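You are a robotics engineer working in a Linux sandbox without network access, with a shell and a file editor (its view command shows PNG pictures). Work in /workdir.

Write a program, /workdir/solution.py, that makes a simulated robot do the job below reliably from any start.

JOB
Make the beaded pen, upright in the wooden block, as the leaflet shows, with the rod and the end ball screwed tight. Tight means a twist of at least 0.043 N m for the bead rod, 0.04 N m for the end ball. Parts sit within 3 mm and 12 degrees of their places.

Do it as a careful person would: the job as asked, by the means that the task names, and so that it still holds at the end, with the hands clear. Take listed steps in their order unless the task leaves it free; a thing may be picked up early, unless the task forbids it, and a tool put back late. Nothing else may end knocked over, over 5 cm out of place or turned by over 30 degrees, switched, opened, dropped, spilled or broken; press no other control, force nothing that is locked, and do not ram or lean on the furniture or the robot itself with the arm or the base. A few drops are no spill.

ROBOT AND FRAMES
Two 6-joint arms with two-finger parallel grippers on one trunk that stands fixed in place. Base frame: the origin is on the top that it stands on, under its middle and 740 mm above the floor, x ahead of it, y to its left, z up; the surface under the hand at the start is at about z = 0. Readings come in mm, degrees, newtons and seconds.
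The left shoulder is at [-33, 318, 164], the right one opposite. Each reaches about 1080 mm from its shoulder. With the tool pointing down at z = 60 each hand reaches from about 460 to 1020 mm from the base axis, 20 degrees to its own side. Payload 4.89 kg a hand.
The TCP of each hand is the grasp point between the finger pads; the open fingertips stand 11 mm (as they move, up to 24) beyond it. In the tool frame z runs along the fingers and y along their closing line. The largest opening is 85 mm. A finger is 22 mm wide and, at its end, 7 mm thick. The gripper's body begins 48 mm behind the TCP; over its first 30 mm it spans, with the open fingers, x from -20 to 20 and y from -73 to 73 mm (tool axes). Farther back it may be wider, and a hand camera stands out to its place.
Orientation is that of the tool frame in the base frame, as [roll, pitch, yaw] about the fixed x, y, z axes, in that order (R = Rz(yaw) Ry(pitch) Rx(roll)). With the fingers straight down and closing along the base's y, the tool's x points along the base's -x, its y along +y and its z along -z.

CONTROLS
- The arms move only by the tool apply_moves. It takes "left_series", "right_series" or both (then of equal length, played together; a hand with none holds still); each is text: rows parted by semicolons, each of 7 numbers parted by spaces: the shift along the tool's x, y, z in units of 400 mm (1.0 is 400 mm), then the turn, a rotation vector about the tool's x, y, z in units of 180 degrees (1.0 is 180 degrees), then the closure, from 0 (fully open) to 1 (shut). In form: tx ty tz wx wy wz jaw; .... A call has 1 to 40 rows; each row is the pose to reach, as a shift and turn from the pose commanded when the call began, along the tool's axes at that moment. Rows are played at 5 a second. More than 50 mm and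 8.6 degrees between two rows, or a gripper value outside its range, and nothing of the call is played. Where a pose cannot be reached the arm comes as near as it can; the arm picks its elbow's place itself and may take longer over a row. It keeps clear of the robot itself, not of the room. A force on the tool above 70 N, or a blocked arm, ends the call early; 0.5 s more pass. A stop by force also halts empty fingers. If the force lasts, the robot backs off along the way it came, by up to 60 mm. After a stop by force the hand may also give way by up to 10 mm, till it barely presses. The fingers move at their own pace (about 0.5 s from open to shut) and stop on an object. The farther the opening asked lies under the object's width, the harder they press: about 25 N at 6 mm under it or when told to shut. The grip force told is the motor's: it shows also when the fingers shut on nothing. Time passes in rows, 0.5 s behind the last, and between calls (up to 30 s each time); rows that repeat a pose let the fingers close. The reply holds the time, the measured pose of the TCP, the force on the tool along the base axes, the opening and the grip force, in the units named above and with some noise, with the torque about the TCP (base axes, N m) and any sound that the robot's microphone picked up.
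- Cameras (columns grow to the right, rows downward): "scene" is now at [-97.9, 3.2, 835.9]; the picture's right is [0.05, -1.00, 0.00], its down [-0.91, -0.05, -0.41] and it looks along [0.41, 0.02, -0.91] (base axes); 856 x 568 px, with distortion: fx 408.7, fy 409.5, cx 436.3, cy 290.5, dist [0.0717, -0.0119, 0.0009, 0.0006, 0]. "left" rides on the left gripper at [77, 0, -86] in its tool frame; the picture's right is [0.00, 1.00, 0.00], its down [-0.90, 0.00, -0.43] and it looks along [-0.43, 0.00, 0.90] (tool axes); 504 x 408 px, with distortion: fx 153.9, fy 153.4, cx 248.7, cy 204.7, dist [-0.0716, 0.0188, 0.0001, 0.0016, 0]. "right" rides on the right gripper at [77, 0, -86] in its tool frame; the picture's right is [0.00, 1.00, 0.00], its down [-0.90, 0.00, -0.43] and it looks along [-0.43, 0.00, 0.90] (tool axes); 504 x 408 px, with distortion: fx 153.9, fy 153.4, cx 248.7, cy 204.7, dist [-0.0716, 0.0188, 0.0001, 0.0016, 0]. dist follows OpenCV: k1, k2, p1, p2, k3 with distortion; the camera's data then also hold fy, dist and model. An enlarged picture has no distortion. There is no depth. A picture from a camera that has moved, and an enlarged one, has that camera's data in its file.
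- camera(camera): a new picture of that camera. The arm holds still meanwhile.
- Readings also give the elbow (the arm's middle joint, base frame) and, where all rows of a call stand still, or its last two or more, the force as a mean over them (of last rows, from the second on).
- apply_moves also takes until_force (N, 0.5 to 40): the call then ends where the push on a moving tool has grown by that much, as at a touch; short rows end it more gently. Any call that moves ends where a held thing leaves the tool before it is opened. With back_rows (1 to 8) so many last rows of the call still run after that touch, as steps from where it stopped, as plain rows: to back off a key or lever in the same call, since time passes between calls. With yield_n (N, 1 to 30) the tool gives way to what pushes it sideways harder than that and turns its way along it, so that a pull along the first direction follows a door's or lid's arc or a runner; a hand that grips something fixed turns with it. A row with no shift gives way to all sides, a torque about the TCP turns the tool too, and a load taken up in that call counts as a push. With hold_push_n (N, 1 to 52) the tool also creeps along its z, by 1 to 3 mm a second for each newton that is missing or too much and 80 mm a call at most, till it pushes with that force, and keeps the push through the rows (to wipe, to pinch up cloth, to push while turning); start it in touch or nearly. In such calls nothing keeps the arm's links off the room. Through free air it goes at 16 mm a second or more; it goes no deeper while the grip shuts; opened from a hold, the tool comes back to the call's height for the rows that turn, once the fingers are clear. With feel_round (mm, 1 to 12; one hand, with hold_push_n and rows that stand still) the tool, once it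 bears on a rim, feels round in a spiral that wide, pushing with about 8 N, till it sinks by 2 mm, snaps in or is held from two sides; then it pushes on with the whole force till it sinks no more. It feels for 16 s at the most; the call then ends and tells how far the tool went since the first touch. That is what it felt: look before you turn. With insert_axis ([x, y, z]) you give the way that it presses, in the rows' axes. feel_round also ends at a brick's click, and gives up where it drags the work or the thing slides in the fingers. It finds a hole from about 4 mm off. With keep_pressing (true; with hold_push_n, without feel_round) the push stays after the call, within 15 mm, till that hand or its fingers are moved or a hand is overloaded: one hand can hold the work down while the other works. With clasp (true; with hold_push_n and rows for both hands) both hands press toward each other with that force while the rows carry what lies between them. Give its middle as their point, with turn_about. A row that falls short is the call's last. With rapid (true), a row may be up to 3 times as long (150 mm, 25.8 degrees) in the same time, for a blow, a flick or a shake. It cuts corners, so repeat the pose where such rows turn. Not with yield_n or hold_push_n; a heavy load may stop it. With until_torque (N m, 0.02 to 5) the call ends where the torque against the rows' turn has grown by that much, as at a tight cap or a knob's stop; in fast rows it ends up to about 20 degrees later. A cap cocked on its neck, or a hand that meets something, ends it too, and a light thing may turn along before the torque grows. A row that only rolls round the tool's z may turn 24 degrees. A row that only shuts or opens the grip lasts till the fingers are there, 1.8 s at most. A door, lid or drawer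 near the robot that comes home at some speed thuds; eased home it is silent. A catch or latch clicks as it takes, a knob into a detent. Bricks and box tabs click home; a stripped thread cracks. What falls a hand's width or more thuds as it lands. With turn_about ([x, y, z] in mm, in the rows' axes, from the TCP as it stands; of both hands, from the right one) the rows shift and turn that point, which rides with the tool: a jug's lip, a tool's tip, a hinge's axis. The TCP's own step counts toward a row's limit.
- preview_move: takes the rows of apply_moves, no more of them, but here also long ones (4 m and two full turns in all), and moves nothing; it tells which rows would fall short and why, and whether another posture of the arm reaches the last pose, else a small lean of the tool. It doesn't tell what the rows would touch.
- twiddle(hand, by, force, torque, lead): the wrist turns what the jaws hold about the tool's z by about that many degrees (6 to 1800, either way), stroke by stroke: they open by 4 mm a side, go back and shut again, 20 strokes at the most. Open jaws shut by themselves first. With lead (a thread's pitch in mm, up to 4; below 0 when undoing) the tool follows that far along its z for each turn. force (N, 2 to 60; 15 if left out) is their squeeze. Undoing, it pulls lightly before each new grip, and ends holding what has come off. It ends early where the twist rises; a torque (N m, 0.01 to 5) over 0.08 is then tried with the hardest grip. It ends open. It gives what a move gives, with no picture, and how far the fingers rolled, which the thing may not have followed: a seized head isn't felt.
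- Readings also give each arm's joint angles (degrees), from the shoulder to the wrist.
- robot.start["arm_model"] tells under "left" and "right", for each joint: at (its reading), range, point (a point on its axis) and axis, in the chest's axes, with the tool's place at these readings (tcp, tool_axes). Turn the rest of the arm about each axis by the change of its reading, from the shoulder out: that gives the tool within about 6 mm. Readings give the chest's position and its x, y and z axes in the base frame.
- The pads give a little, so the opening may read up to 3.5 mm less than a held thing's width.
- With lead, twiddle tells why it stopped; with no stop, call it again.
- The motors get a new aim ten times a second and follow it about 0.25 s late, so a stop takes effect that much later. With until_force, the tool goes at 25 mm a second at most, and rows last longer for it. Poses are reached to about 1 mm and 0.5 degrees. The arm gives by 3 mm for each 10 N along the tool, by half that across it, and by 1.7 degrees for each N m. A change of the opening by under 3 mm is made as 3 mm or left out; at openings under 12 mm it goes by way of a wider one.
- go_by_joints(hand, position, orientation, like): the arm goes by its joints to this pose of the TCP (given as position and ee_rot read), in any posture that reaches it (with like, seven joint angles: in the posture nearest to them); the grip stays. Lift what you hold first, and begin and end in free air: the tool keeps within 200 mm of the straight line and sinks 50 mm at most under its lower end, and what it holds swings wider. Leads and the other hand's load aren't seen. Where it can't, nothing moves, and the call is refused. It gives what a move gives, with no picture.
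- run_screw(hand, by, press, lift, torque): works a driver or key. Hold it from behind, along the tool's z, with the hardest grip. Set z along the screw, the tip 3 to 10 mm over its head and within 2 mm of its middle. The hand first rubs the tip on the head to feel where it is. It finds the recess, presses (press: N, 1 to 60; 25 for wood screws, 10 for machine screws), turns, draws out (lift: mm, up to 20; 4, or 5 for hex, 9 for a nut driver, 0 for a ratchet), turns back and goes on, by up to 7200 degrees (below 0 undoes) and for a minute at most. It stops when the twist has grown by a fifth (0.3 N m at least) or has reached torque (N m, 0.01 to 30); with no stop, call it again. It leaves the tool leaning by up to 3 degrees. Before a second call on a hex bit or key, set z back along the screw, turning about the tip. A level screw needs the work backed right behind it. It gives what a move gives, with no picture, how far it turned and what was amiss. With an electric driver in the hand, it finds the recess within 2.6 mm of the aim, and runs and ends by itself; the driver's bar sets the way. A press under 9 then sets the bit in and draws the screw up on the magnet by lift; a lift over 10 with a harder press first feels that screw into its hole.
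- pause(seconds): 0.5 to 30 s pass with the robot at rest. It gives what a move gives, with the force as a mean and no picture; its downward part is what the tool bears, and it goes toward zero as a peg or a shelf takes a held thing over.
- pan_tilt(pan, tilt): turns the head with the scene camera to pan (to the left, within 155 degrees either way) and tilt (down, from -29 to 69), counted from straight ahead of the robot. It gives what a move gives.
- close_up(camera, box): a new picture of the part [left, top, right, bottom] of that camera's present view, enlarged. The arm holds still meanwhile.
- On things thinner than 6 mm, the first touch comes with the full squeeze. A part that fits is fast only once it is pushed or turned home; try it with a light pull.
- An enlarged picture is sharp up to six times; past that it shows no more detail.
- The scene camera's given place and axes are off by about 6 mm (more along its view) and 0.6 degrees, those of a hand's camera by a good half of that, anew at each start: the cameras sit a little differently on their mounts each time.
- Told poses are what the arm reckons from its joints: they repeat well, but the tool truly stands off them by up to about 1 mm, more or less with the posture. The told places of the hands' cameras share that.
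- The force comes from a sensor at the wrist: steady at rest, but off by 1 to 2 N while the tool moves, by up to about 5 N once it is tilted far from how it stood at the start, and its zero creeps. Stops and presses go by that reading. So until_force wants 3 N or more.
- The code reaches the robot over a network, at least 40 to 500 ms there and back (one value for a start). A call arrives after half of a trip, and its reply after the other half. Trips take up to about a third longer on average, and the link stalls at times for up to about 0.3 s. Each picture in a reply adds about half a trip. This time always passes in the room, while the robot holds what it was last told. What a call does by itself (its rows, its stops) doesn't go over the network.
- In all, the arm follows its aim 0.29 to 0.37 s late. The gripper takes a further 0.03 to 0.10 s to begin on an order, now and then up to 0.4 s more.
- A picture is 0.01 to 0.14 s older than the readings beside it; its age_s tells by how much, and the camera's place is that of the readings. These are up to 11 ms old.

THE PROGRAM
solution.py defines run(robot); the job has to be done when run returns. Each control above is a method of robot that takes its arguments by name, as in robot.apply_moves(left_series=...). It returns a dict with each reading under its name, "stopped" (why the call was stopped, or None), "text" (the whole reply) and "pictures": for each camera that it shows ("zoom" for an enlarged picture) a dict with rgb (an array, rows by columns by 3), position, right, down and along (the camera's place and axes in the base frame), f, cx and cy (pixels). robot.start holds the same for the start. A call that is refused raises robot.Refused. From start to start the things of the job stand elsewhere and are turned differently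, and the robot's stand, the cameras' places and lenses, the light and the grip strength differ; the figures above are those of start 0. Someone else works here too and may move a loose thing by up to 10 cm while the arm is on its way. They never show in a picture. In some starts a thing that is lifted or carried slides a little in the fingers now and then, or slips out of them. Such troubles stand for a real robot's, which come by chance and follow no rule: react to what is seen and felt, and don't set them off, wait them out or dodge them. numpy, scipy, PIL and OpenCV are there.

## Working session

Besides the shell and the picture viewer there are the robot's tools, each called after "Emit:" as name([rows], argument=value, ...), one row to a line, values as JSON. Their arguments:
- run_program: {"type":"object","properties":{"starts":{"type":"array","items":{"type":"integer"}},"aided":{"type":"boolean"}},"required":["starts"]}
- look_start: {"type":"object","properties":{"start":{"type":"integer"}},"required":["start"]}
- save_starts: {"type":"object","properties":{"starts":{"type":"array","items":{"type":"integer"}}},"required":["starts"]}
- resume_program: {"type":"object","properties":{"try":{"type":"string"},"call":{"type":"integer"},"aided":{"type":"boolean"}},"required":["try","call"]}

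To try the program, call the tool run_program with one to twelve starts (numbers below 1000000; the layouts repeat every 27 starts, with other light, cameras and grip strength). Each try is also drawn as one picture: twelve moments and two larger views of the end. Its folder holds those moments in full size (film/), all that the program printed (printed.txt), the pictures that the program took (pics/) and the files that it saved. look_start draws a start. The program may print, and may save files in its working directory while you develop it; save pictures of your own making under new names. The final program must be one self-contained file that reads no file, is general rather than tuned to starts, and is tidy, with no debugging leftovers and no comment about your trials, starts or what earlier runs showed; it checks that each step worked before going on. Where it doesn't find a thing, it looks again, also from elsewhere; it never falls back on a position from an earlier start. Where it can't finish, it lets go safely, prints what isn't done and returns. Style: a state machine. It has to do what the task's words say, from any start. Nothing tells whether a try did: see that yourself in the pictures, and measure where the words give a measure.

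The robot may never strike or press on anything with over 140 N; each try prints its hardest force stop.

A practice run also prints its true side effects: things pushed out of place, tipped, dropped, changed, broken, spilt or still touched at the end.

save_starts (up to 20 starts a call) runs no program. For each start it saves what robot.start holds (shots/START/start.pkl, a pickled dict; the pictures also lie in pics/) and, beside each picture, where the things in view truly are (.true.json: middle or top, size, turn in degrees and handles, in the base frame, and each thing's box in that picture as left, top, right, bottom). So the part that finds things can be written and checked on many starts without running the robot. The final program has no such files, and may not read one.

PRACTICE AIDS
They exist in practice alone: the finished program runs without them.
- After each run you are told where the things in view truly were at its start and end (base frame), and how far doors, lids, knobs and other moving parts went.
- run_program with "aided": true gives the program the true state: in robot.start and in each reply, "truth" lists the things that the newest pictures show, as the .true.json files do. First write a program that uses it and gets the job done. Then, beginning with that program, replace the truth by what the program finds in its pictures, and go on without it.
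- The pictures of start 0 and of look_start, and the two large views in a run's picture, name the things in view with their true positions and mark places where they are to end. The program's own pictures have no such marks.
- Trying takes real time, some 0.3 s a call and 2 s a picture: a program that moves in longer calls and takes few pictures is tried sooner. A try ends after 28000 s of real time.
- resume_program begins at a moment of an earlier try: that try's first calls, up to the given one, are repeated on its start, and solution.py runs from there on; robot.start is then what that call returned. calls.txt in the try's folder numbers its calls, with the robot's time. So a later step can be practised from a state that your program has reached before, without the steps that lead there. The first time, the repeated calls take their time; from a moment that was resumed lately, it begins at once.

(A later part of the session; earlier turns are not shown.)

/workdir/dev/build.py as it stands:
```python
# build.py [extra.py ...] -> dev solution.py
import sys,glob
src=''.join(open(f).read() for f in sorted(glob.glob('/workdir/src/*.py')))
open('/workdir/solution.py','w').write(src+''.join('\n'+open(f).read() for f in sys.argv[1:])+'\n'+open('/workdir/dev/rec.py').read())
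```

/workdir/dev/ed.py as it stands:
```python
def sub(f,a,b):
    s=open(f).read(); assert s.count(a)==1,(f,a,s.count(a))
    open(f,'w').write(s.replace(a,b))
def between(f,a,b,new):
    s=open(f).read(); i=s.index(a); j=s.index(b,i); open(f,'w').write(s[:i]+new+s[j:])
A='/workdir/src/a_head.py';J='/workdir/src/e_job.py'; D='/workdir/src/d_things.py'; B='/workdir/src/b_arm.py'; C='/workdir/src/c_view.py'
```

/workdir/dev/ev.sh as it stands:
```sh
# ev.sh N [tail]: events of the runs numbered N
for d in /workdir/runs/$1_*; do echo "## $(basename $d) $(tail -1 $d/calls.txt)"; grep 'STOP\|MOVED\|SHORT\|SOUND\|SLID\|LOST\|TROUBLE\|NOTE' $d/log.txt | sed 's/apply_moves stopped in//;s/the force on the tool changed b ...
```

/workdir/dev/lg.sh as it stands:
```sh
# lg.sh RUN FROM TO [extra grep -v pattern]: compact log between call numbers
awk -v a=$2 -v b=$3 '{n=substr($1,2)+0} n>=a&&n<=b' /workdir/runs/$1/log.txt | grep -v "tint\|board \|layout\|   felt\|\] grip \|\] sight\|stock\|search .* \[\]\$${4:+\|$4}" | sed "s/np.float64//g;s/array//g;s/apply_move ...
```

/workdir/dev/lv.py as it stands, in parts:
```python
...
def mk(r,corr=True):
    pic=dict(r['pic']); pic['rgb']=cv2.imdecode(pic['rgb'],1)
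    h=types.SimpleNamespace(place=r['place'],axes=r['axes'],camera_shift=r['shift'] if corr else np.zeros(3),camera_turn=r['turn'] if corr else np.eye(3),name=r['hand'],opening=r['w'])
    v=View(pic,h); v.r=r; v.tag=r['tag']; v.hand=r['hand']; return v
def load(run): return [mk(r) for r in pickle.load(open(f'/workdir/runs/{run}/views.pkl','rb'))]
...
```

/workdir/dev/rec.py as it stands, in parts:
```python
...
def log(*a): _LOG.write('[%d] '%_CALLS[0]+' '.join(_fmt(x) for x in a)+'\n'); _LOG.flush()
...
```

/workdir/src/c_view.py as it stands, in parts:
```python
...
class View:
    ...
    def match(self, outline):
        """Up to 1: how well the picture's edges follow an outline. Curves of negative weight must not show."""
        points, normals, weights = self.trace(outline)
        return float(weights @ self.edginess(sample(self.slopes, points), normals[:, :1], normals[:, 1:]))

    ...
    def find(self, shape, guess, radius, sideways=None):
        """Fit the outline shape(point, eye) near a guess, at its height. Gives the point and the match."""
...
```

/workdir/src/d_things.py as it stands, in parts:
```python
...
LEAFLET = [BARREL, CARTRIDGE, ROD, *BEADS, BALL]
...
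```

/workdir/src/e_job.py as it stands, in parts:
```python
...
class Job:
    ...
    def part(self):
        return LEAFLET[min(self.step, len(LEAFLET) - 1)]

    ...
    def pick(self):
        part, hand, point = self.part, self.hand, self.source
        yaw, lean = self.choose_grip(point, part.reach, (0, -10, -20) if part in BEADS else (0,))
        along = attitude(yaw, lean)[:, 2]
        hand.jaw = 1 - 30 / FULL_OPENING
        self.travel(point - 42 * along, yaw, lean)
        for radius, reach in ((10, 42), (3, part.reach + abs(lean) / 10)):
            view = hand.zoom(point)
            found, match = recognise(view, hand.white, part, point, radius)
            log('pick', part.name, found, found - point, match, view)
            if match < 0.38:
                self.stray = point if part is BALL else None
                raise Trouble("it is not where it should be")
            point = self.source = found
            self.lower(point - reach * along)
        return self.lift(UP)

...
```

```bash
cd /workdir; sh dev/ev.sh 043; for d in runs/043_*; do echo $d; grep 'wrench\|inspect \[\|pull' $d/log.txt | cut -c1-130; done
```

```text
## 043_start27 555 991.1 s close_up
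[76]   MOVED short pen barrel [322. 233.  54.] [233. -26.  46.] -140.0 0
## 043_start28 567 1147.2 s close_up
[76]   MOVED short pen barrel [266. 239.  54.] [192.  27.  46.] -144.0 0
[84] TROUBLE it is not where it should be
## 043_start29 554 968.6 s close_up
[75]   MOVED short pen barrel [284.  81.  54.] [ 171. -177.   46.] -123.0 0
## 043_start30 556 971.9 s close_up
[75]   MOVED short pen barrel [388. 286.  54.] [282.  22.  46.] -150.0 0
[479]   SLID end ball [-0.03 -0.94 18.3   1.  ] [ 0.39  1.02 17.4   0.  ] at [280.2  22.2 192.4]
## 043_start31 557 1115.0 s close_up
[76]   MOVED short pen barrel [399. 283.  54.] [280.  19.  46.] -143.0 0
## 043_start32 557 1028.8 s close_up
[76]   MOVED short pen barrel [314. 132.  54.] [252. -99.  46.] -155.0 0
## 043_start33 555 985.2 s close_up
[75]   MOVED short pen barrel [311. 177.  54.] [227. -48.  46.] -141.0 0
## 043_start34 556 1173.6 s close_up
[76]   MOVED short pen barrel [346. 290.  54.] [265.  52.  46.] -113.0 0
[310]   SLID white bead [ 0.03  0.47 18.5   1.  ] [ 0.78 -0.47 17.9   8.  ] at [265.8  52.5 234.9]
## 043_start35 554 998.0 s close_up
[76]   MOVED short pen barrel [328. 122.  54.] [233. -81.  46.] -141.0 1
## 043_start36 554 1026.5 s close_up
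[75]   MOVED short pen barrel [267. 143.  54.] [ 167. -103.   46.] -142.0 0
runs/043_start27
[226] wrench 218.2 [0.09 0.1  0.12 0.08 0.02] [2.9 0.1 0.3] [('short pe', [232.0, -26.0, 46.0], -140.0, 0), ('bead rod', [232.0, -
[476] pull 1.5 0.3
[478] pull 3 4.6
[495] wrench 122.4 [] [0.7 0.3 0.5] [('short pe', [232.0, -25.0, 46.0], -140.0, 0), ('bead rod', [232.0, -25.0, 124.0], -146.0, 0)
[501] wrench 122.4 [] [ 1.  -0.1  0.1] [('short pe', [232.0, -25.0, 46.0], -140.0, 0), ('bead rod', [232.0, -25.0, 124.0], -146.0,
[507] wrench 122.4 [] [ 0.5 -0.1  0.1] [('short pe', [232.0, -25.0, 46.0], -140.0, 0), ('bead rod', [232.0, -25.0, 124.0], -146.0,
[532] wrench 128.8 [0.09 0.08 0.04] [ 0.3 -0.3  0.2] [('short pe', [232.0, -26.0, 46.0], -141.0, 0), ('bead rod', [232.0, -25.0, 1
[555] inspect [232.22 -25.42 172.16] [232.35 -25.55  42.65] 0.191 [('wooden p', [232.0, -26.0, 23.0], -94.0, 0), ('end ball', [232
runs/043_start28
[237] wrench 226.7 [-0.05  0.01  0.06  0.05  0.1 ] [ 0.9 -1.1 -0.1] [('short pe', [192.0, 27.0, 46.0], -144.0, 0), ('bead rod', [1
[488] pull 1.5 -0.1
[490] pull 3 4.5
[507] wrench 130.8 [] [0.4 0.6 0.8] [('short pe', [192.0, 27.0, 46.0], -144.0, 0), ('bead rod', [191.0, 27.0, 124.0], -162.0, 0), 
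[513] wrench 130.8 [] [0.7 0.  0.3] [('short pe', [192.0, 27.0, 46.0], -145.0, 0), ('bead rod', [191.0, 27.0, 124.0], -163.0, 0), 
[519] wrench 130.8 [] [0.9 0.  0.1] [('short pe', [192.0, 27.0, 46.0], -145.0, 0), ('bead rod', [191.0, 27.0, 124.0], -163.0, 0), 
[544] wrench 131.5 [0.15 0.13 0.08] [0.3 0.2 0.3] [('short pe', [192.0, 27.0, 46.0], -145.0, 0), ('bead rod', [191.0, 27.0, 124.0]
[567] inspect [192.17  26.71 172.25] [191.87  26.46  41.8 ] 0.383 [('wooden p', [192.0, 27.0, 23.0], -80.0, 0), ('end ball', [192.
runs/043_start29
[227] wrench 145.1 [0.07 0.08 0.1  0.12 0.08] [ 0.2 -0.7  0.1] [('short pe', [172.0, -177.0, 46.0], -124.0, 0), ('bead rod', [172.
[477] pull 1.5 3.0
[494] wrench 109.5 [] [-0.8  0.   0.4] [('short pe', [172.0, -177.0, 46.0], -124.0, 0), ('bead rod', [172.0, -177.0, 124.0], -142.
[500] wrench 109.5 [] [-0.4 -0.2  0.3] [('short pe', [172.0, -177.0, 46.0], -124.0, 0), ('bead rod', [172.0, -177.0, 124.0], -142.
[506] wrench 109.5 [] [-0.8  0.2  0.4] [('short pe', [172.0, -177.0, 46.0], -124.0, 0), ('bead rod', [172.0, -177.0, 124.0], -142.
[531] wrench 109.3 [0.11 0.07 0.04] [-0.7 -0.1  0.2] [('short pe', [172.0, -177.0, 46.0], -124.0, 0), ('bead rod', [172.0, -177.0,
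[554] inspect [ 171.82 -176.9   172.42] [ 171.67 -176.96   43.9 ] 0.163 [('wooden p', [171.0, -177.0, 23.0], -95.0, 0), ('end ball
runs/043_start30
[226] wrench 217.8 [-0.05  0.01 -0.01  0.04  0.16] [-0.9 -1.1 -0.4] [('short pe', [281.0, 22.0, 46.0], -152.0, 0), ('bead rod', [2
[476] pull 1.5 -0.2
[478] pull 3 3.9
[496] wrench 121.8 [] [-0.7  0.2 -0.1] [('short pe', [281.0, 22.0, 46.0], -152.0, 0), ('bead rod', [281.0, 22.0, 124.0], -164.0, 0
[502] wrench 121.8 [] [-0.5  0.3 -0.4] [('short pe', [281.0, 22.0, 46.0], -152.0, 0), ('bead rod', [281.0, 22.0, 124.0], -164.0, 0
[508] wrench 121.8 [] [-0.7  0.1 -0.1] [('short pe', [281.0, 22.0, 46.0], -152.0, 0), ('bead rod', [281.0, 22.0, 124.0], -164.0, 0
[533] wrench 131.6 [0.07 0.11 0.13] [-0.2 -0.2 -0.3] [('short pe', [281.0, 22.0, 46.0], -152.0, 0), ('bead rod', [281.0, 22.0, 124
[556] inspect [280.6   23.32 171.93] [280.11  22.76  43.13] 0.747 [('wooden p', [281.0, 22.0, 23.0], -90.0, 0), ('end ball', [281.
runs/043_start31
[228] wrench 217.5 [0.02 0.07 0.06 0.1  0.05] [ 1.5 -0.7 -1.3] [('short pe', [280.0, 19.0, 46.0], -150.0, 0), ('bead rod', [280.0,
[478] pull 1.5 0.3
[480] pull 3 4.4
[497] wrench 121.6 [] [ 0.9  0.  -0.3] [('short pe', [279.0, 20.0, 46.0], -160.0, 0), ('bead rod', [280.0, 19.0, 124.0], -166.0, 0
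[503] wrench 121.6 [] [ 0.8  0.8 -0.5] [('short pe', [279.0, 20.0, 46.0], -160.0, 0), ('bead rod', [280.0, 19.0, 124.0], -165.0, 0
[509] wrench 121.6 [] [ 0.5  0.7 -0.5] [('short pe', [279.0, 19.0, 46.0], -160.0, 0), ('bead rod', [280.0, 19.0, 124.0], -165.0, 0
[534] wrench 124.1 [0.09 0.07 0.03] [ 0.5  0.3 -0.3] [('short pe', [279.0, 19.0, 46.0], -160.0, 0), ('bead rod', [280.0, 19.0, 124
[557] inspect [279.74  19.41 172.54] [279.5   19.07  42.29] 0.419 [('wooden p', [280.0, 19.0, 23.0], -97.0, 0), ('end ball', [279.
runs/043_start32
[227] wrench 227.9 [0.1  0.06 0.09 0.08 0.12] [ 0.5 -0.3 -0.8] [('short pe', [252.0, -99.0, 46.0], -169.0, 0), ('bead rod', [252.0
[477] pull 1.5 1.1
[479] pull 3 3.8
[497] wrench 112.0 [] [ 1.1 -0.2 -1. ] [('short pe', [252.0, -100.0, 46.0], -170.0, 0), ('bead rod', [252.0, -100.0, 124.0], 175.0
[503] wrench 112.0 [] [ 0.9  0.2 -1.3] [('short pe', [252.0, -100.0, 46.0], -170.0, 0), ('bead rod', [252.0, -100.0, 124.0], 175.0
[509] wrench 112.0 [] [ 0.4 -0.1 -1. ] [('short pe', [252.0, -100.0, 46.0], -170.0, 0), ('bead rod', [252.0, -100.0, 124.0], 175.0
[534] wrench 114.1 [0.12 0.13 0.09] [ 0.6  0.1 -1.1] [('short pe', [252.0, -100.0, 46.0], -171.0, 0), ('bead rod', [252.0, -100.0,
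[557] inspect [252.25 -99.58 172.83] [ 251.79 -100.22   44.82] 0.79 [('wooden p', [252.0, -99.0, 23.0], -115.0, 0), ('end ball', [
runs/043_start33
[226] wrench 216.6 [0.06 0.06 0.14 0.09 0.11] [ 0.   0.2 -0.1] [('short pe', [227.0, -48.0, 46.0], -142.0, 0), ('bead rod', [227.0
[476] pull 1.5 -0.5
[478] pull 3 3.7
[495] wrench 120.8 [] [ 0.  -0.6  0.3] [('short pe', [226.0, -48.0, 46.0], -143.0, 0), ('bead rod', [226.0, -48.0, 124.0], -147.0,
[501] wrench 120.8 [] [ 0.  -0.3  0.3] [('short pe', [226.0, -48.0, 46.0], -143.0, 0), ('bead rod', [226.0, -48.0, 124.0], -147.0,
[507] wrench 120.8 [] [0.4 0.  0.6] [('short pe', [226.0, -48.0, 46.0], -143.0, 0), ('bead rod', [226.0, -48.0, 124.0], -147.0, 0)
[532] wrench 115.8 [0.11 0.06 0.11] [0.4 0.1 0.2] [('short pe', [226.0, -48.0, 46.0], -144.0, 0), ('bead rod', [226.0, -48.0, 124.
[555] inspect [225.77 -47.88 172.62] [226.1  -48.    41.36] 0.351 [('wooden p', [226.0, -48.0, 23.0], -68.0, 0), ('end ball', [226
runs/043_start34
[226] wrench 221.4 [0.06 0.04 0.11 0.19 0.12] [0.2 1.1 0.6] [('short pe', [265.0, 52.0, 46.0], -114.0, 0), ('bead rod', [265.0, 52
[476] pull 1.5 0.1
[478] pull 3 4.6
[496] wrench 125.4 [] [-0.1  0.9 -0.1] [('short pe', [265.0, 52.0, 46.0], -118.0, 0), ('bead rod', [265.0, 52.0, 124.0], -129.0, 0
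[502] wrench 125.4 [] [0.2 1.4 0.1] [('short pe', [265.0, 52.0, 46.0], -118.0, 0), ('bead rod', [265.0, 52.0, 124.0], -129.0, 0), 
[508] wrench 125.4 [] [ 0.2  0.8 -0.1] [('short pe', [265.0, 52.0, 46.0], -118.0, 0), ('bead rod', [265.0, 52.0, 124.0], -129.0, 0
[533] wrench 128.3 [0.07 0.08 0.17] [ 0.7  1.2 -0.7] [('short pe', [265.0, 52.0, 46.0], -119.0, 0), ('bead rod', [265.0, 52.0, 124
[556] inspect [265.17  52.64 172.15] [265.31  52.75  43.74] 0.176 [('wooden p', [265.0, 52.0, 23.0], -112.0, 0), ('end ball', [265
runs/043_start35
[227] wrench 222.1 [ 0.03  0.01  0.06 -0.03  0.12] [ 0.6 -0.1  0.5] [('short pe', [234.0, -82.0, 46.0], -142.0, 0), ('bead rod', [
[477] pull 1.5 3.6
[494] wrench 116.3 [] [0.7 0.9 1.1] [('short pe', [233.0, -81.0, 46.0], -142.0, 0), ('bead rod', [233.0, -82.0, 124.0], -134.0, 0)
[500] wrench 116.3 [] [0.5 0.4 0.4] [('short pe', [233.0, -81.0, 46.0], -142.0, 0), ('bead rod', [233.0, -82.0, 124.0], -135.0, 0)
[506] wrench 116.3 [] [0.6 0.8 0.3] [('short pe', [233.0, -81.0, 46.0], -143.0, 0), ('bead rod', [233.0, -82.0, 124.0], -135.0, 0)
[531] wrench 119.9 [0.07 0.03 0.08] [0.6 0.5 1. ] [('short pe', [233.0, -82.0, 46.0], -143.0, 0), ('bead rod', [233.0, -82.0, 124.
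[554] inspect [233.83 -81.36 172.18] [233.76 -82.23  42.22] 0.874 [('wooden p', [233.0, -82.0, 23.0], -92.0, 0), ('end ball', [233
runs/043_start36
[225] wrench 217.7 [0.11 0.08 0.19 0.16 0.06] [0.3 0.7 0.7] [('short pe', [166.0, -103.0, 46.0], -137.0, 0), ('bead rod', [166.0, 
[475] pull 1.5 0.4
[477] pull 3 4.1
[494] wrench 121.8 [] [-1.2  0.5  0.6] [('short pe', [166.0, -103.0, 46.0], -138.0, 0), ('bead rod', [165.0, -103.0, 124.0], -151.
[500] wrench 121.8 [] [-0.1  0.7 -0.2] [('short pe', [166.0, -103.0, 46.0], -138.0, 0), ('bead rod', [165.0, -103.0, 124.0], -151.
[506] wrench 121.8 [] [-1.   0.2  1.2] [('short pe', [166.0, -103.0, 46.0], -138.0, 0), ('bead rod', [165.0, -103.0, 124.0], -151.
[531] wrench 125.0 [0.06 0.13 0.07] [-1.   0.1  0. ] [('short pe', [166.0, -103.0, 46.0], -139.0, 0), ('bead rod', [166.0, -104.0,
[554] inspect [ 166.06 -103.36  171.77] [ 165.96 -103.81   44.12] 0.47 [('wooden p', [166.0, -103.0, 23.0], -75.0, 0), ('end ball'
```

```bash
cd /workdir && python3 - <<'E'
import re,glob
for d in sorted(glob.glob('runs/043_*')):
    L=open(d+'/log.txt').read().split('\n')
    out=[]
    for l in L:
        if re.match(r'\[\d+\] (wrench|\[\(|turned|check bead rod|check end)',l):
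            y={m[0]:float(m[1]) for m in re.findall(r"\('([^']+)', \[[^\]]+\], (-?[\d.]+)",l)}
            w=lambda a:(a+180)%360-180
            s=l.split()[1][:3]
            if 'short pe' in y and 'bead rod' in y: s+=' r%d'%w(y['bead rod']-y['short pe'])
            if 'end ball' in y and 'bead rod' in y: s+=' b%d'%w(y['end ball']-y['bead rod'])
            out.append(s)
    print(d[-7:],' | '.join(out))
E
grep -A0 'felt\|wrench\|STOP' runs/043_start35/log.txt | grep -v 'force on the tool changed' | cut -c1-160
```

```text
start27 che | [(' r20 | wre r-5 | tur b-75 | che | wre r-6 b50 | wre r-6 b174 | wre r-6 b-62 | wre r-5 b82
start28 [(' | che | [(' r2 | wre r-18 b62 | tur b-58 | che | wre r-18 b66 | wre r-18 b-169 | wre r-18 b-45 | wre r-18 b101
start29 che | [(' r5 | wre r-18 b77 | tur b-57 | che | wre r-18 b68 | wre r-18 b-167 | wre r-18 b-43 | wre r-19 b102
start30 che | [(' r10 | wre r-12 b60 | tur b-71 | che | wre r-12 b54 | wre r-12 b178 | wre r-12 b-58 | wre r-12 b87
start31 che | che | [(' r18 | wre r-6 b59 | tur b-59 | che | wre r-6 b65 | wre r-5 b-170 | wre r-5 b-46 | wre r-5 b99
start32 che | [(' r5 | wre r-15 b81 | tur b-55 | che | wre r-15 b69 | wre r-15 b-167 | wre r-15 b-43 | wre r-15 b102
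start33 che | [(' r13 | wre r-4 b55 | tur b-74 | che | wre r-4 b50 | wre r-4 b174 | wre r-4 b-62 | wre r-4 b84
start34 che | [(' r6 | wre r-11 b57 | tur b-75 | che | wre r-11 b49 | wre r-11 b172 | wre r-11 b-63 | wre r-10 b83
start35 che | [(' r30 | wre r8 b43 | tur b-84 | che | wre r8 b40 | wre r7 b165 | wre r8 b-71 | wre r8 b75
start36 che | [(' r6 | wre r-13 b56 | tur b-74 | che | wre r-13 b50 | wre r-13 b175 | wre r-13 b-61 | wre r-13 b84
--
[71]   STOP apply_moves stopped in row 10 (right hand): it sank and bears again, or is held from two sides; the co [234.5, -80.7, 85.5] [-1.0, 0.5, 0.2]
--
--
[202]    felt [0.07 0.05 0.04 0.07]
[207]    felt [0.05 0.02 0.02 0.03]
[212]    felt [0.12 0.07 0.06 0.08]
[217]    felt [ 0.01 -0.02  0.01 -0.  ]
[222]    felt [0.17 0.14 0.14 0.15]
[227]    felt [0.03 0.03 0.04 0.01]
[227] wrench 222.1 [ 0.03  0.01  0.06 -0.03  0.12] [ 0.6 -0.1  0.5] [('short pe', [234.0, -82.0, 46.0], -142.0, 0), ('bead rod', [234.0, -82.0, 124.0], -134.0, 
--
--
[494] wrench 116.3 [] [0.7 0.9 1.1] [('short pe', [233.0, -81.0, 46.0], -142.0, 0), ('bead rod', [233.0, -82.0, 124.0], -134.0, 0), ('end ball', [233.0, -82.0, 
--
[500] wrench 116.3 [] [0.5 0.4 0.4] [('short pe', [233.0, -81.0, 46.0], -142.0, 0), ('bead rod', [233.0, -82.0, 124.0], -135.0, 0), ('end ball', [233.0, -82.0, 
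--
[506] wrench 116.3 [] [0.6 0.8 0.3] [('short pe', [233.0, -81.0, 46.0], -143.0, 0), ('bead rod', [233.0, -82.0, 124.0], -135.0, 0), ('end ball', [233.0, -82.0, 
--
[511]   STOP apply_moves stopped in row 8 (right hand): the torque grew by the amount asked; the commanded pose is  [233.9, -81.1, 190.4] [-0.5, 1.4, 0.7]
[516]    felt [0.08 0.07 0.07 0.07]
[521]    felt [0.04 0.03 0.03 0.03]
[526]    felt [0.09 0.08 0.08 0.08]
[531]    felt [-0. -0. -0. -0.]
[531] wrench 119.9 [0.07 0.03 0.08] [0.6 0.5 1. ] [('short pe', [233.0, -82.0, 46.0], -143.0, 0), ('bead rod', [233.0, -82.0, 124.0], -135.0, 0), ('end ball', [
```

```bash
cd /workdir && sh dev/lg.sh 043_start28 74 100; grep 'layout\|board' runs/043_start28/log.txt | head -20 | cut -c1-250
```

```text
[76] MOVED short pen barrel [266. 239. 54.] [192. 27. 46.] -144.0 0
[76] check barrel [192.02 26.29 81. ] [-2.25 -3.44 0. ] 0.633 #23 [('wooden p', [192, 27, 23], -80, 0), ('short pe', [192, 27, 46], -144, 0)]
[76] == locate 161.3
[79] == pick 165.7
[82] pick cartridge [255.43 172.62 96. ] [2.13 4.2 0. ] 0.453 #25
[84] pick cartridge [257.06 169.94 96. ] [ 1.64 -2.67 0. ] 0.268 #26
[84] TROUBLE it is not where it should be
[84] == recover 178.5
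[88] [('brass in', [254, 169, 57], -101, 2)]
[88] == locate 185.0
[90] == pick 190.8
[93] pick cartridge [254.99 167.85 96. ] [ 1.7 -0.56 0. ] 0.462 #29
[95] pick cartridge [255.27 167.47 96. ] [ 0.28 -0.38 0. ] 0.465 #30
[97] gripped 4.4 31.2 [-0.5 0.1 0.7]
[98] == seat_cartridge 210.5
[7] board 0.291 [456.  45.] 12.5 -0.0106
[7] board 0.56 [216. 204.] 80.0 -0.542
[7] board 0.734 [ 282. -177.] 110.0 -0.00661
[7] layout {'block': (array([189.,  27.,   0.]), 10.0), 'parts': (array([216., 204.,   0.]), np.float64(260.0)), 'beads': (array([ 282., -177.,    0.]), np.float64(290.0))}
[31] board 0.228 [ 60. 438.] 7.5 0.0106
[31] board 0.63 [222. 207.] 80.0 -0.704
[31] board 0.651 [ 291. -177.] 110.0 -0.0179
[31] layout {'block': (array([195.,  27.,   0.]), 10.0), 'parts': (array([222., 207.,   0.]), np.float64(260.0)), 'beads': (array([ 291., -177.,    0.]), np.float64(290.0))}
[49] board 0.229 [ 72. 429.] 112.5 0.0142
[49] board 0.632 [219. 210.] 80.0 -0.698
[49] board 0.654 [ 288. -174.] 110.0 -0.0159
[49] layout {'block': (array([195.,  30.,   0.]), 10.0), 'parts': (array([219., 210.,   0.]), np.float64(260.0)), 'beads': (array([ 288., -174.,    0.]), np.float64(290.0))}
[79] board 0.222 [333. -33.] 90.0 -0.00246
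[79] board 0.634 [219. 210.] 80.0 -0.706
[79] board 0.652 [ 288. -171.] 110.0 -0.0113
[79] layout {'block': (array([192.,  24.,   0.]), 10.0), 'parts': (array([219., 210.,   0.]), np.float64(260.0)), 'beads': (array([ 288., -171.,    0.]), np.float64(290.0))}
[88] board 0.227 [333. -24.] 90.0 0.00265
[88] board 0.633 [219. 210.] 80.0 -0.696
[88] board 0.645 [ 288. -174.] 110.0 -0.0136
[88] layout {'block': (array([192.,  24.,   0.]), 10.0), 'parts': (array([219., 210.,   0.]), np.float64(260.0)), 'beads': (array([ 288., -174.,    0.]), np.float64(290.0))}
```

```bash
cd /workdir && python3 dev/sv.py 043_start28 25 26 29 30 23 22 crop; cat dev/sv.py; sh dev/lg.sh 043_start28 55 76
```

```text
# sv.py run idx... : montage of recorded views with fitted outlines
exec(open('/workdir/dev/lv.py').read())
run=sys.argv[1]; R=pickle.load(open(f'/workdir/runs/{run}/views.pkl','rb'))
idx=[]; opts=[a for a in sys.argv[2:] if a[0].isalpha()]
for a in sys.argv[2:]:
    if a[0].isalpha(): continue
    if ':' in a: x,y=a.split(':'); idx+=list(range(int(x),min(int(y or 9999),len(R))))
    else: idx.append(int(a)%len(R))
ims=[]
for i in idx:
    v=mk(R[i]); im=img(v)
    if 'crop' in opts:
        ims.append(cv2.resize(im[104:304,152:352],(400,400),interpolation=cv2.INTER_CUBIC))
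        if 'raw' not in opts:
            for f in R[i]['finds']: draw(ims[-1],v,f[4],k=2,o=(304,208))
        continue
    if 'raw' not in opts:
        for f in R[i]['finds']: draw(im,v,f[4])
    ims.append(im)
n=len(ims); cols=min(n,3 if n in(5,6,9) else 4 if n<=12 else 5)
sz=(400,400) if 'crop' in opts else (504,408) if cols<=3 else (420,340)
if cols==5: sz=(sz[0]*4//5,sz[1]*4//5)
mont(ims,cols,'/workdir/tmp/a.png',sz,['%d %s'%(i,[w for w in R[i]['who'] if w not in('sight','g','run')][0]) for i in idx])
[56] gripped 12.4 34.9 [0.1 0. 0.2]
[57] == seat_barrel 112.5
[62] line [-0.35 0.05 -0.6 ] [-0.34 0. -0.6 ] 0.488 #19
[62] gauge [-0.34 0.05 -0.61] [-0.3 0.09 53.39] -0.05 [('short pe', [195, 39, 200], -65, 1)]
[66] pinpoint block's hole [194.27 29.73 46.36] [-0.14 -0.16 0.36] 0.652 [#20, #21]
[67] line [ 0.11 0.08 -0.61] [-0.34 0.05 -0.61] 0.597 #22
[67] gauge [-0.34 0.08 -0.11] [-0.3 0.13 53.89] -0.05 [('short pe', [204, 33, 96], -145, 0)]
[69] sink 51 False 51.4 [0. 0.1 0.7]
[70] STOP row 10 (right hand): touch [194.2, 29.7, 99.4] [0.3, -0.1, 0.7]
[70] sink 42 True 45.5 [ 0.3 -0.1 0.7]
[72] sink 28.0 False 26.3 [-0.3 -0.8 3.3]
[72] == leave 156.4
[73] == check 158.1
[76] MOVED short pen barrel [266. 239. 54.] [192. 27. 46.] -144.0 0
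[76] check barrel [192.02 26.29 81. ] [-2.25 -3.44 0. ] 0.633 #23 [('wooden p', [192, 27, 23], -80, 0), ('short pe', [192, 27, 46], -144, 0)]
[76] == locate 161.3
```

View /workdir/tmp/a.png

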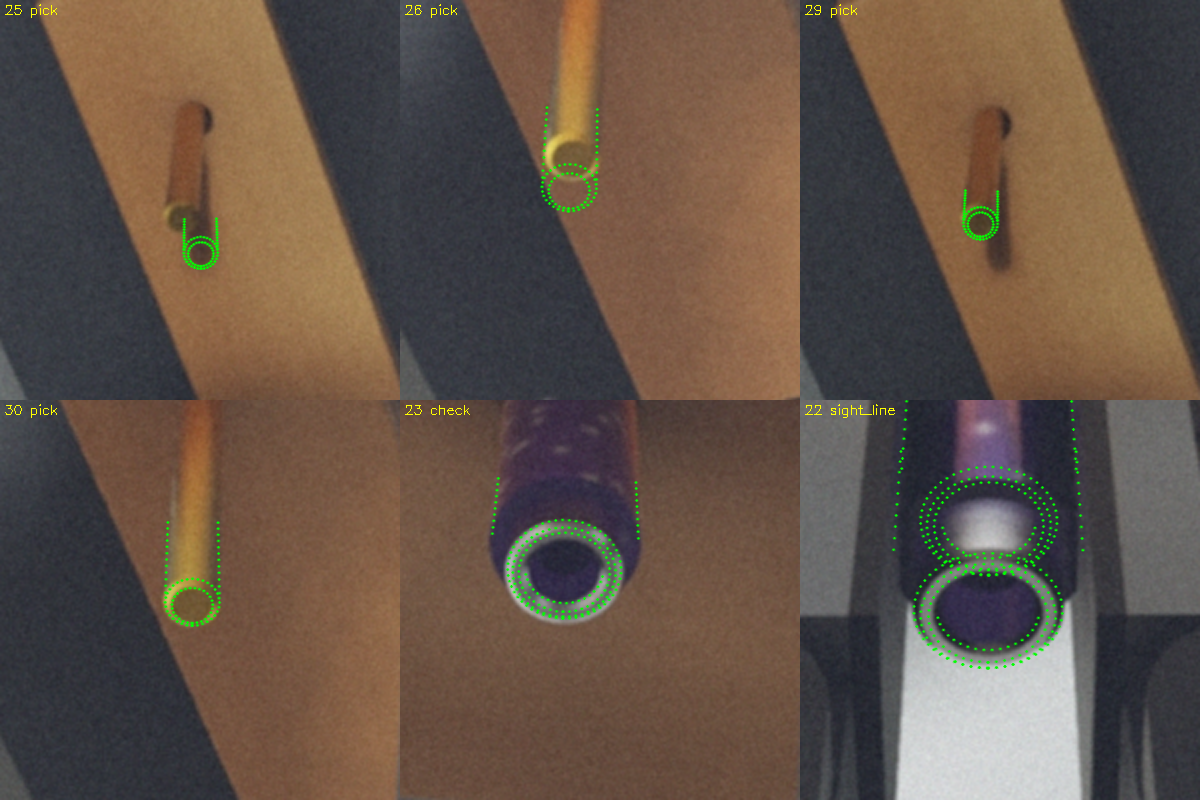

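```bash
cd /workdir && cat dev/lv.py; ls runs | tail -50 | tr '\n' ' '; cat > tmp/t1.py <<'E'
exec(open('/workdir/dev/lv.py').read())
import glob,os
for d in sorted(glob.glob('/workdir/runs/04[03]_*')+glob.glob('/workdir/runs/039_*')+glob.glob('/workdir/runs/034_*')):
    if not os.path.exists(d+'/views.pkl'): continue
    R=pickle.load(open(d+'/views.pkl','rb'))
    out=[]
    for i,r in enumerate(R):
        if 'pick' in r['who'][:2] and r['finds'] and r['finds'][0][1]==3:
            g,rad,p,m,_=r['finds'][0]; part=LEAFLET[r['step']]
            v=mk(r); q,n=v.find(part.shape,g,7)
            if np.linalg.norm(q-p)>0.3: out.append((i,part.name,round(m,2),round(n,2),(q-p).round(1)))
    print(d[-12:],out)
E
python3 tmp/t1.py
```

```text
# load recorded views
import sys,pickle,types,numpy as np,cv2,glob
_src=''.join(open(f).read() for f in sorted(glob.glob('/workdir/src/*.py')))
exec(compile(_src,'src','exec'),globals())
def mk(r,corr=True):
    pic=dict(r['pic']); pic['rgb']=cv2.imdecode(pic['rgb'],1)
    h=types.SimpleNamespace(place=r['place'],axes=r['axes'],camera_shift=r['shift'] if corr else np.zeros(3),camera_turn=r['turn'] if corr else np.eye(3),name=r['hand'],opening=r['w'])
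    v=View(pic,h); v.r=r; v.tag=r['tag']; v.hand=r['hand']; return v
def load(run): return [mk(r) for r in pickle.load(open(f'/workdir/runs/{run}/views.pkl','rb'))]
def img(v): return np.ascontiguousarray(v.rgb.astype(np.uint8)[...,::-1])
def draw(im,v,curves,col=(0,255,0),r=1,k=1,o=(0,0)):
    for w,c in curves:
        for p in v.pixels(c): cv2.circle(im,(int(round(((p[0]+.5)*k-.5-o[0])*16)),int(round(((p[1]+.5)*k-.5-o[1])*16))),r*12,col if w>0 else (0,0,255),-1,cv2.LINE_AA,4)
def mont(ims,cols,out,size=(420,340),labels=None):
    o=[]
    for k,i in enumerate(ims):
        i=cv2.resize(i,size,interpolation=cv2.INTER_AREA if i.shape[1]>size[0] else cv2.INTER_CUBIC)
        if labels: cv2.putText(i,str(labels[k]),(4,14),0,.45,(0,255,255),1)
        o.append(i)
    while len(o)%cols:o.append(np.zeros_like(o[0]))
    cv2.imwrite(out,np.vstack([np.hstack(o[i:i+cols]) for i in range(0,len(o),cols)]))
np.set_printoptions(precision=2,suppress=True,linewidth=160)

def crop(v,p,outl=(),half=80,k=2.5,dy=0):
    c=v.pixels(p).astype(int)+[0,dy]; im=np.pad(img(v),((600,600),(600,600),(0,0)))[c[1]+600-half:c[1]+600+half,c[0]+600-half:c[0]+600+half]
    im=cv2.resize(im,None,fx=k,fy=k,interpolation=cv2.INTER_CUBIC); draw(im,v,outl,k=k,o=(c-half)*k); return im
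033_start7 033_start8 034_start0 034_start1 034_start13 034_start3 034_start4 034_start6 034_start7 034_start9 035_start0 035_start1 035_start3 035_start4 035_start5 035_start6 035_start7 035_start9 036_start3 037_start4 038_start12 038_start14 038_start17 038_start3 038_start7 039_start1 039_start10 039_start12 039_start16 039_start5 039_start8 040_start0 040_start13 040_start2 040_start3 041_start11 041_start17 041_start4 041_start7 042_start4 043_start27 043_start28 043_start29 043_start30 043_start31 043_start32 043_start33 043_start34 043_start35 043_start36 s/034_start0 []
s/034_start1 []
/034_start13 []
s/034_start3 []
s/034_start4 []
s/034_start6 []
s/034_start7 []
s/034_start9 []
s/039_start1 []
/039_start10 []
/039_start12 []
/039_start16 []
s/039_start5 []
s/039_start8 []
s/040_start0 []
/040_start13 []
s/040_start2 []
s/040_start3 []
/043_start27 []
/043_start28 [(26, 'cartridge', np.float64(0.27), np.float64(0.45), array([-1.4, -2.5,  0. ]))]
/043_start29 []
/043_start30 []
/043_start31 []
/043_start32 []
/043_start33 []
/043_start34 []
/043_start35 []
/043_start36 []
```

```bash
cd /workdir && python3 - <<'E'
exec(open('/workdir/dev/ed.py').read())
sub(J,"((10, 42), (3, part.reach","((10, 42), (7, part.reach")
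E
cp -r src tmp/src_043; python3 dev/build.py; du -sh runs; df -h . | tail -1; nproc
```

```text
5.0G	runs
/dev/vda        252G  6.4G   75G   8% /
2
```

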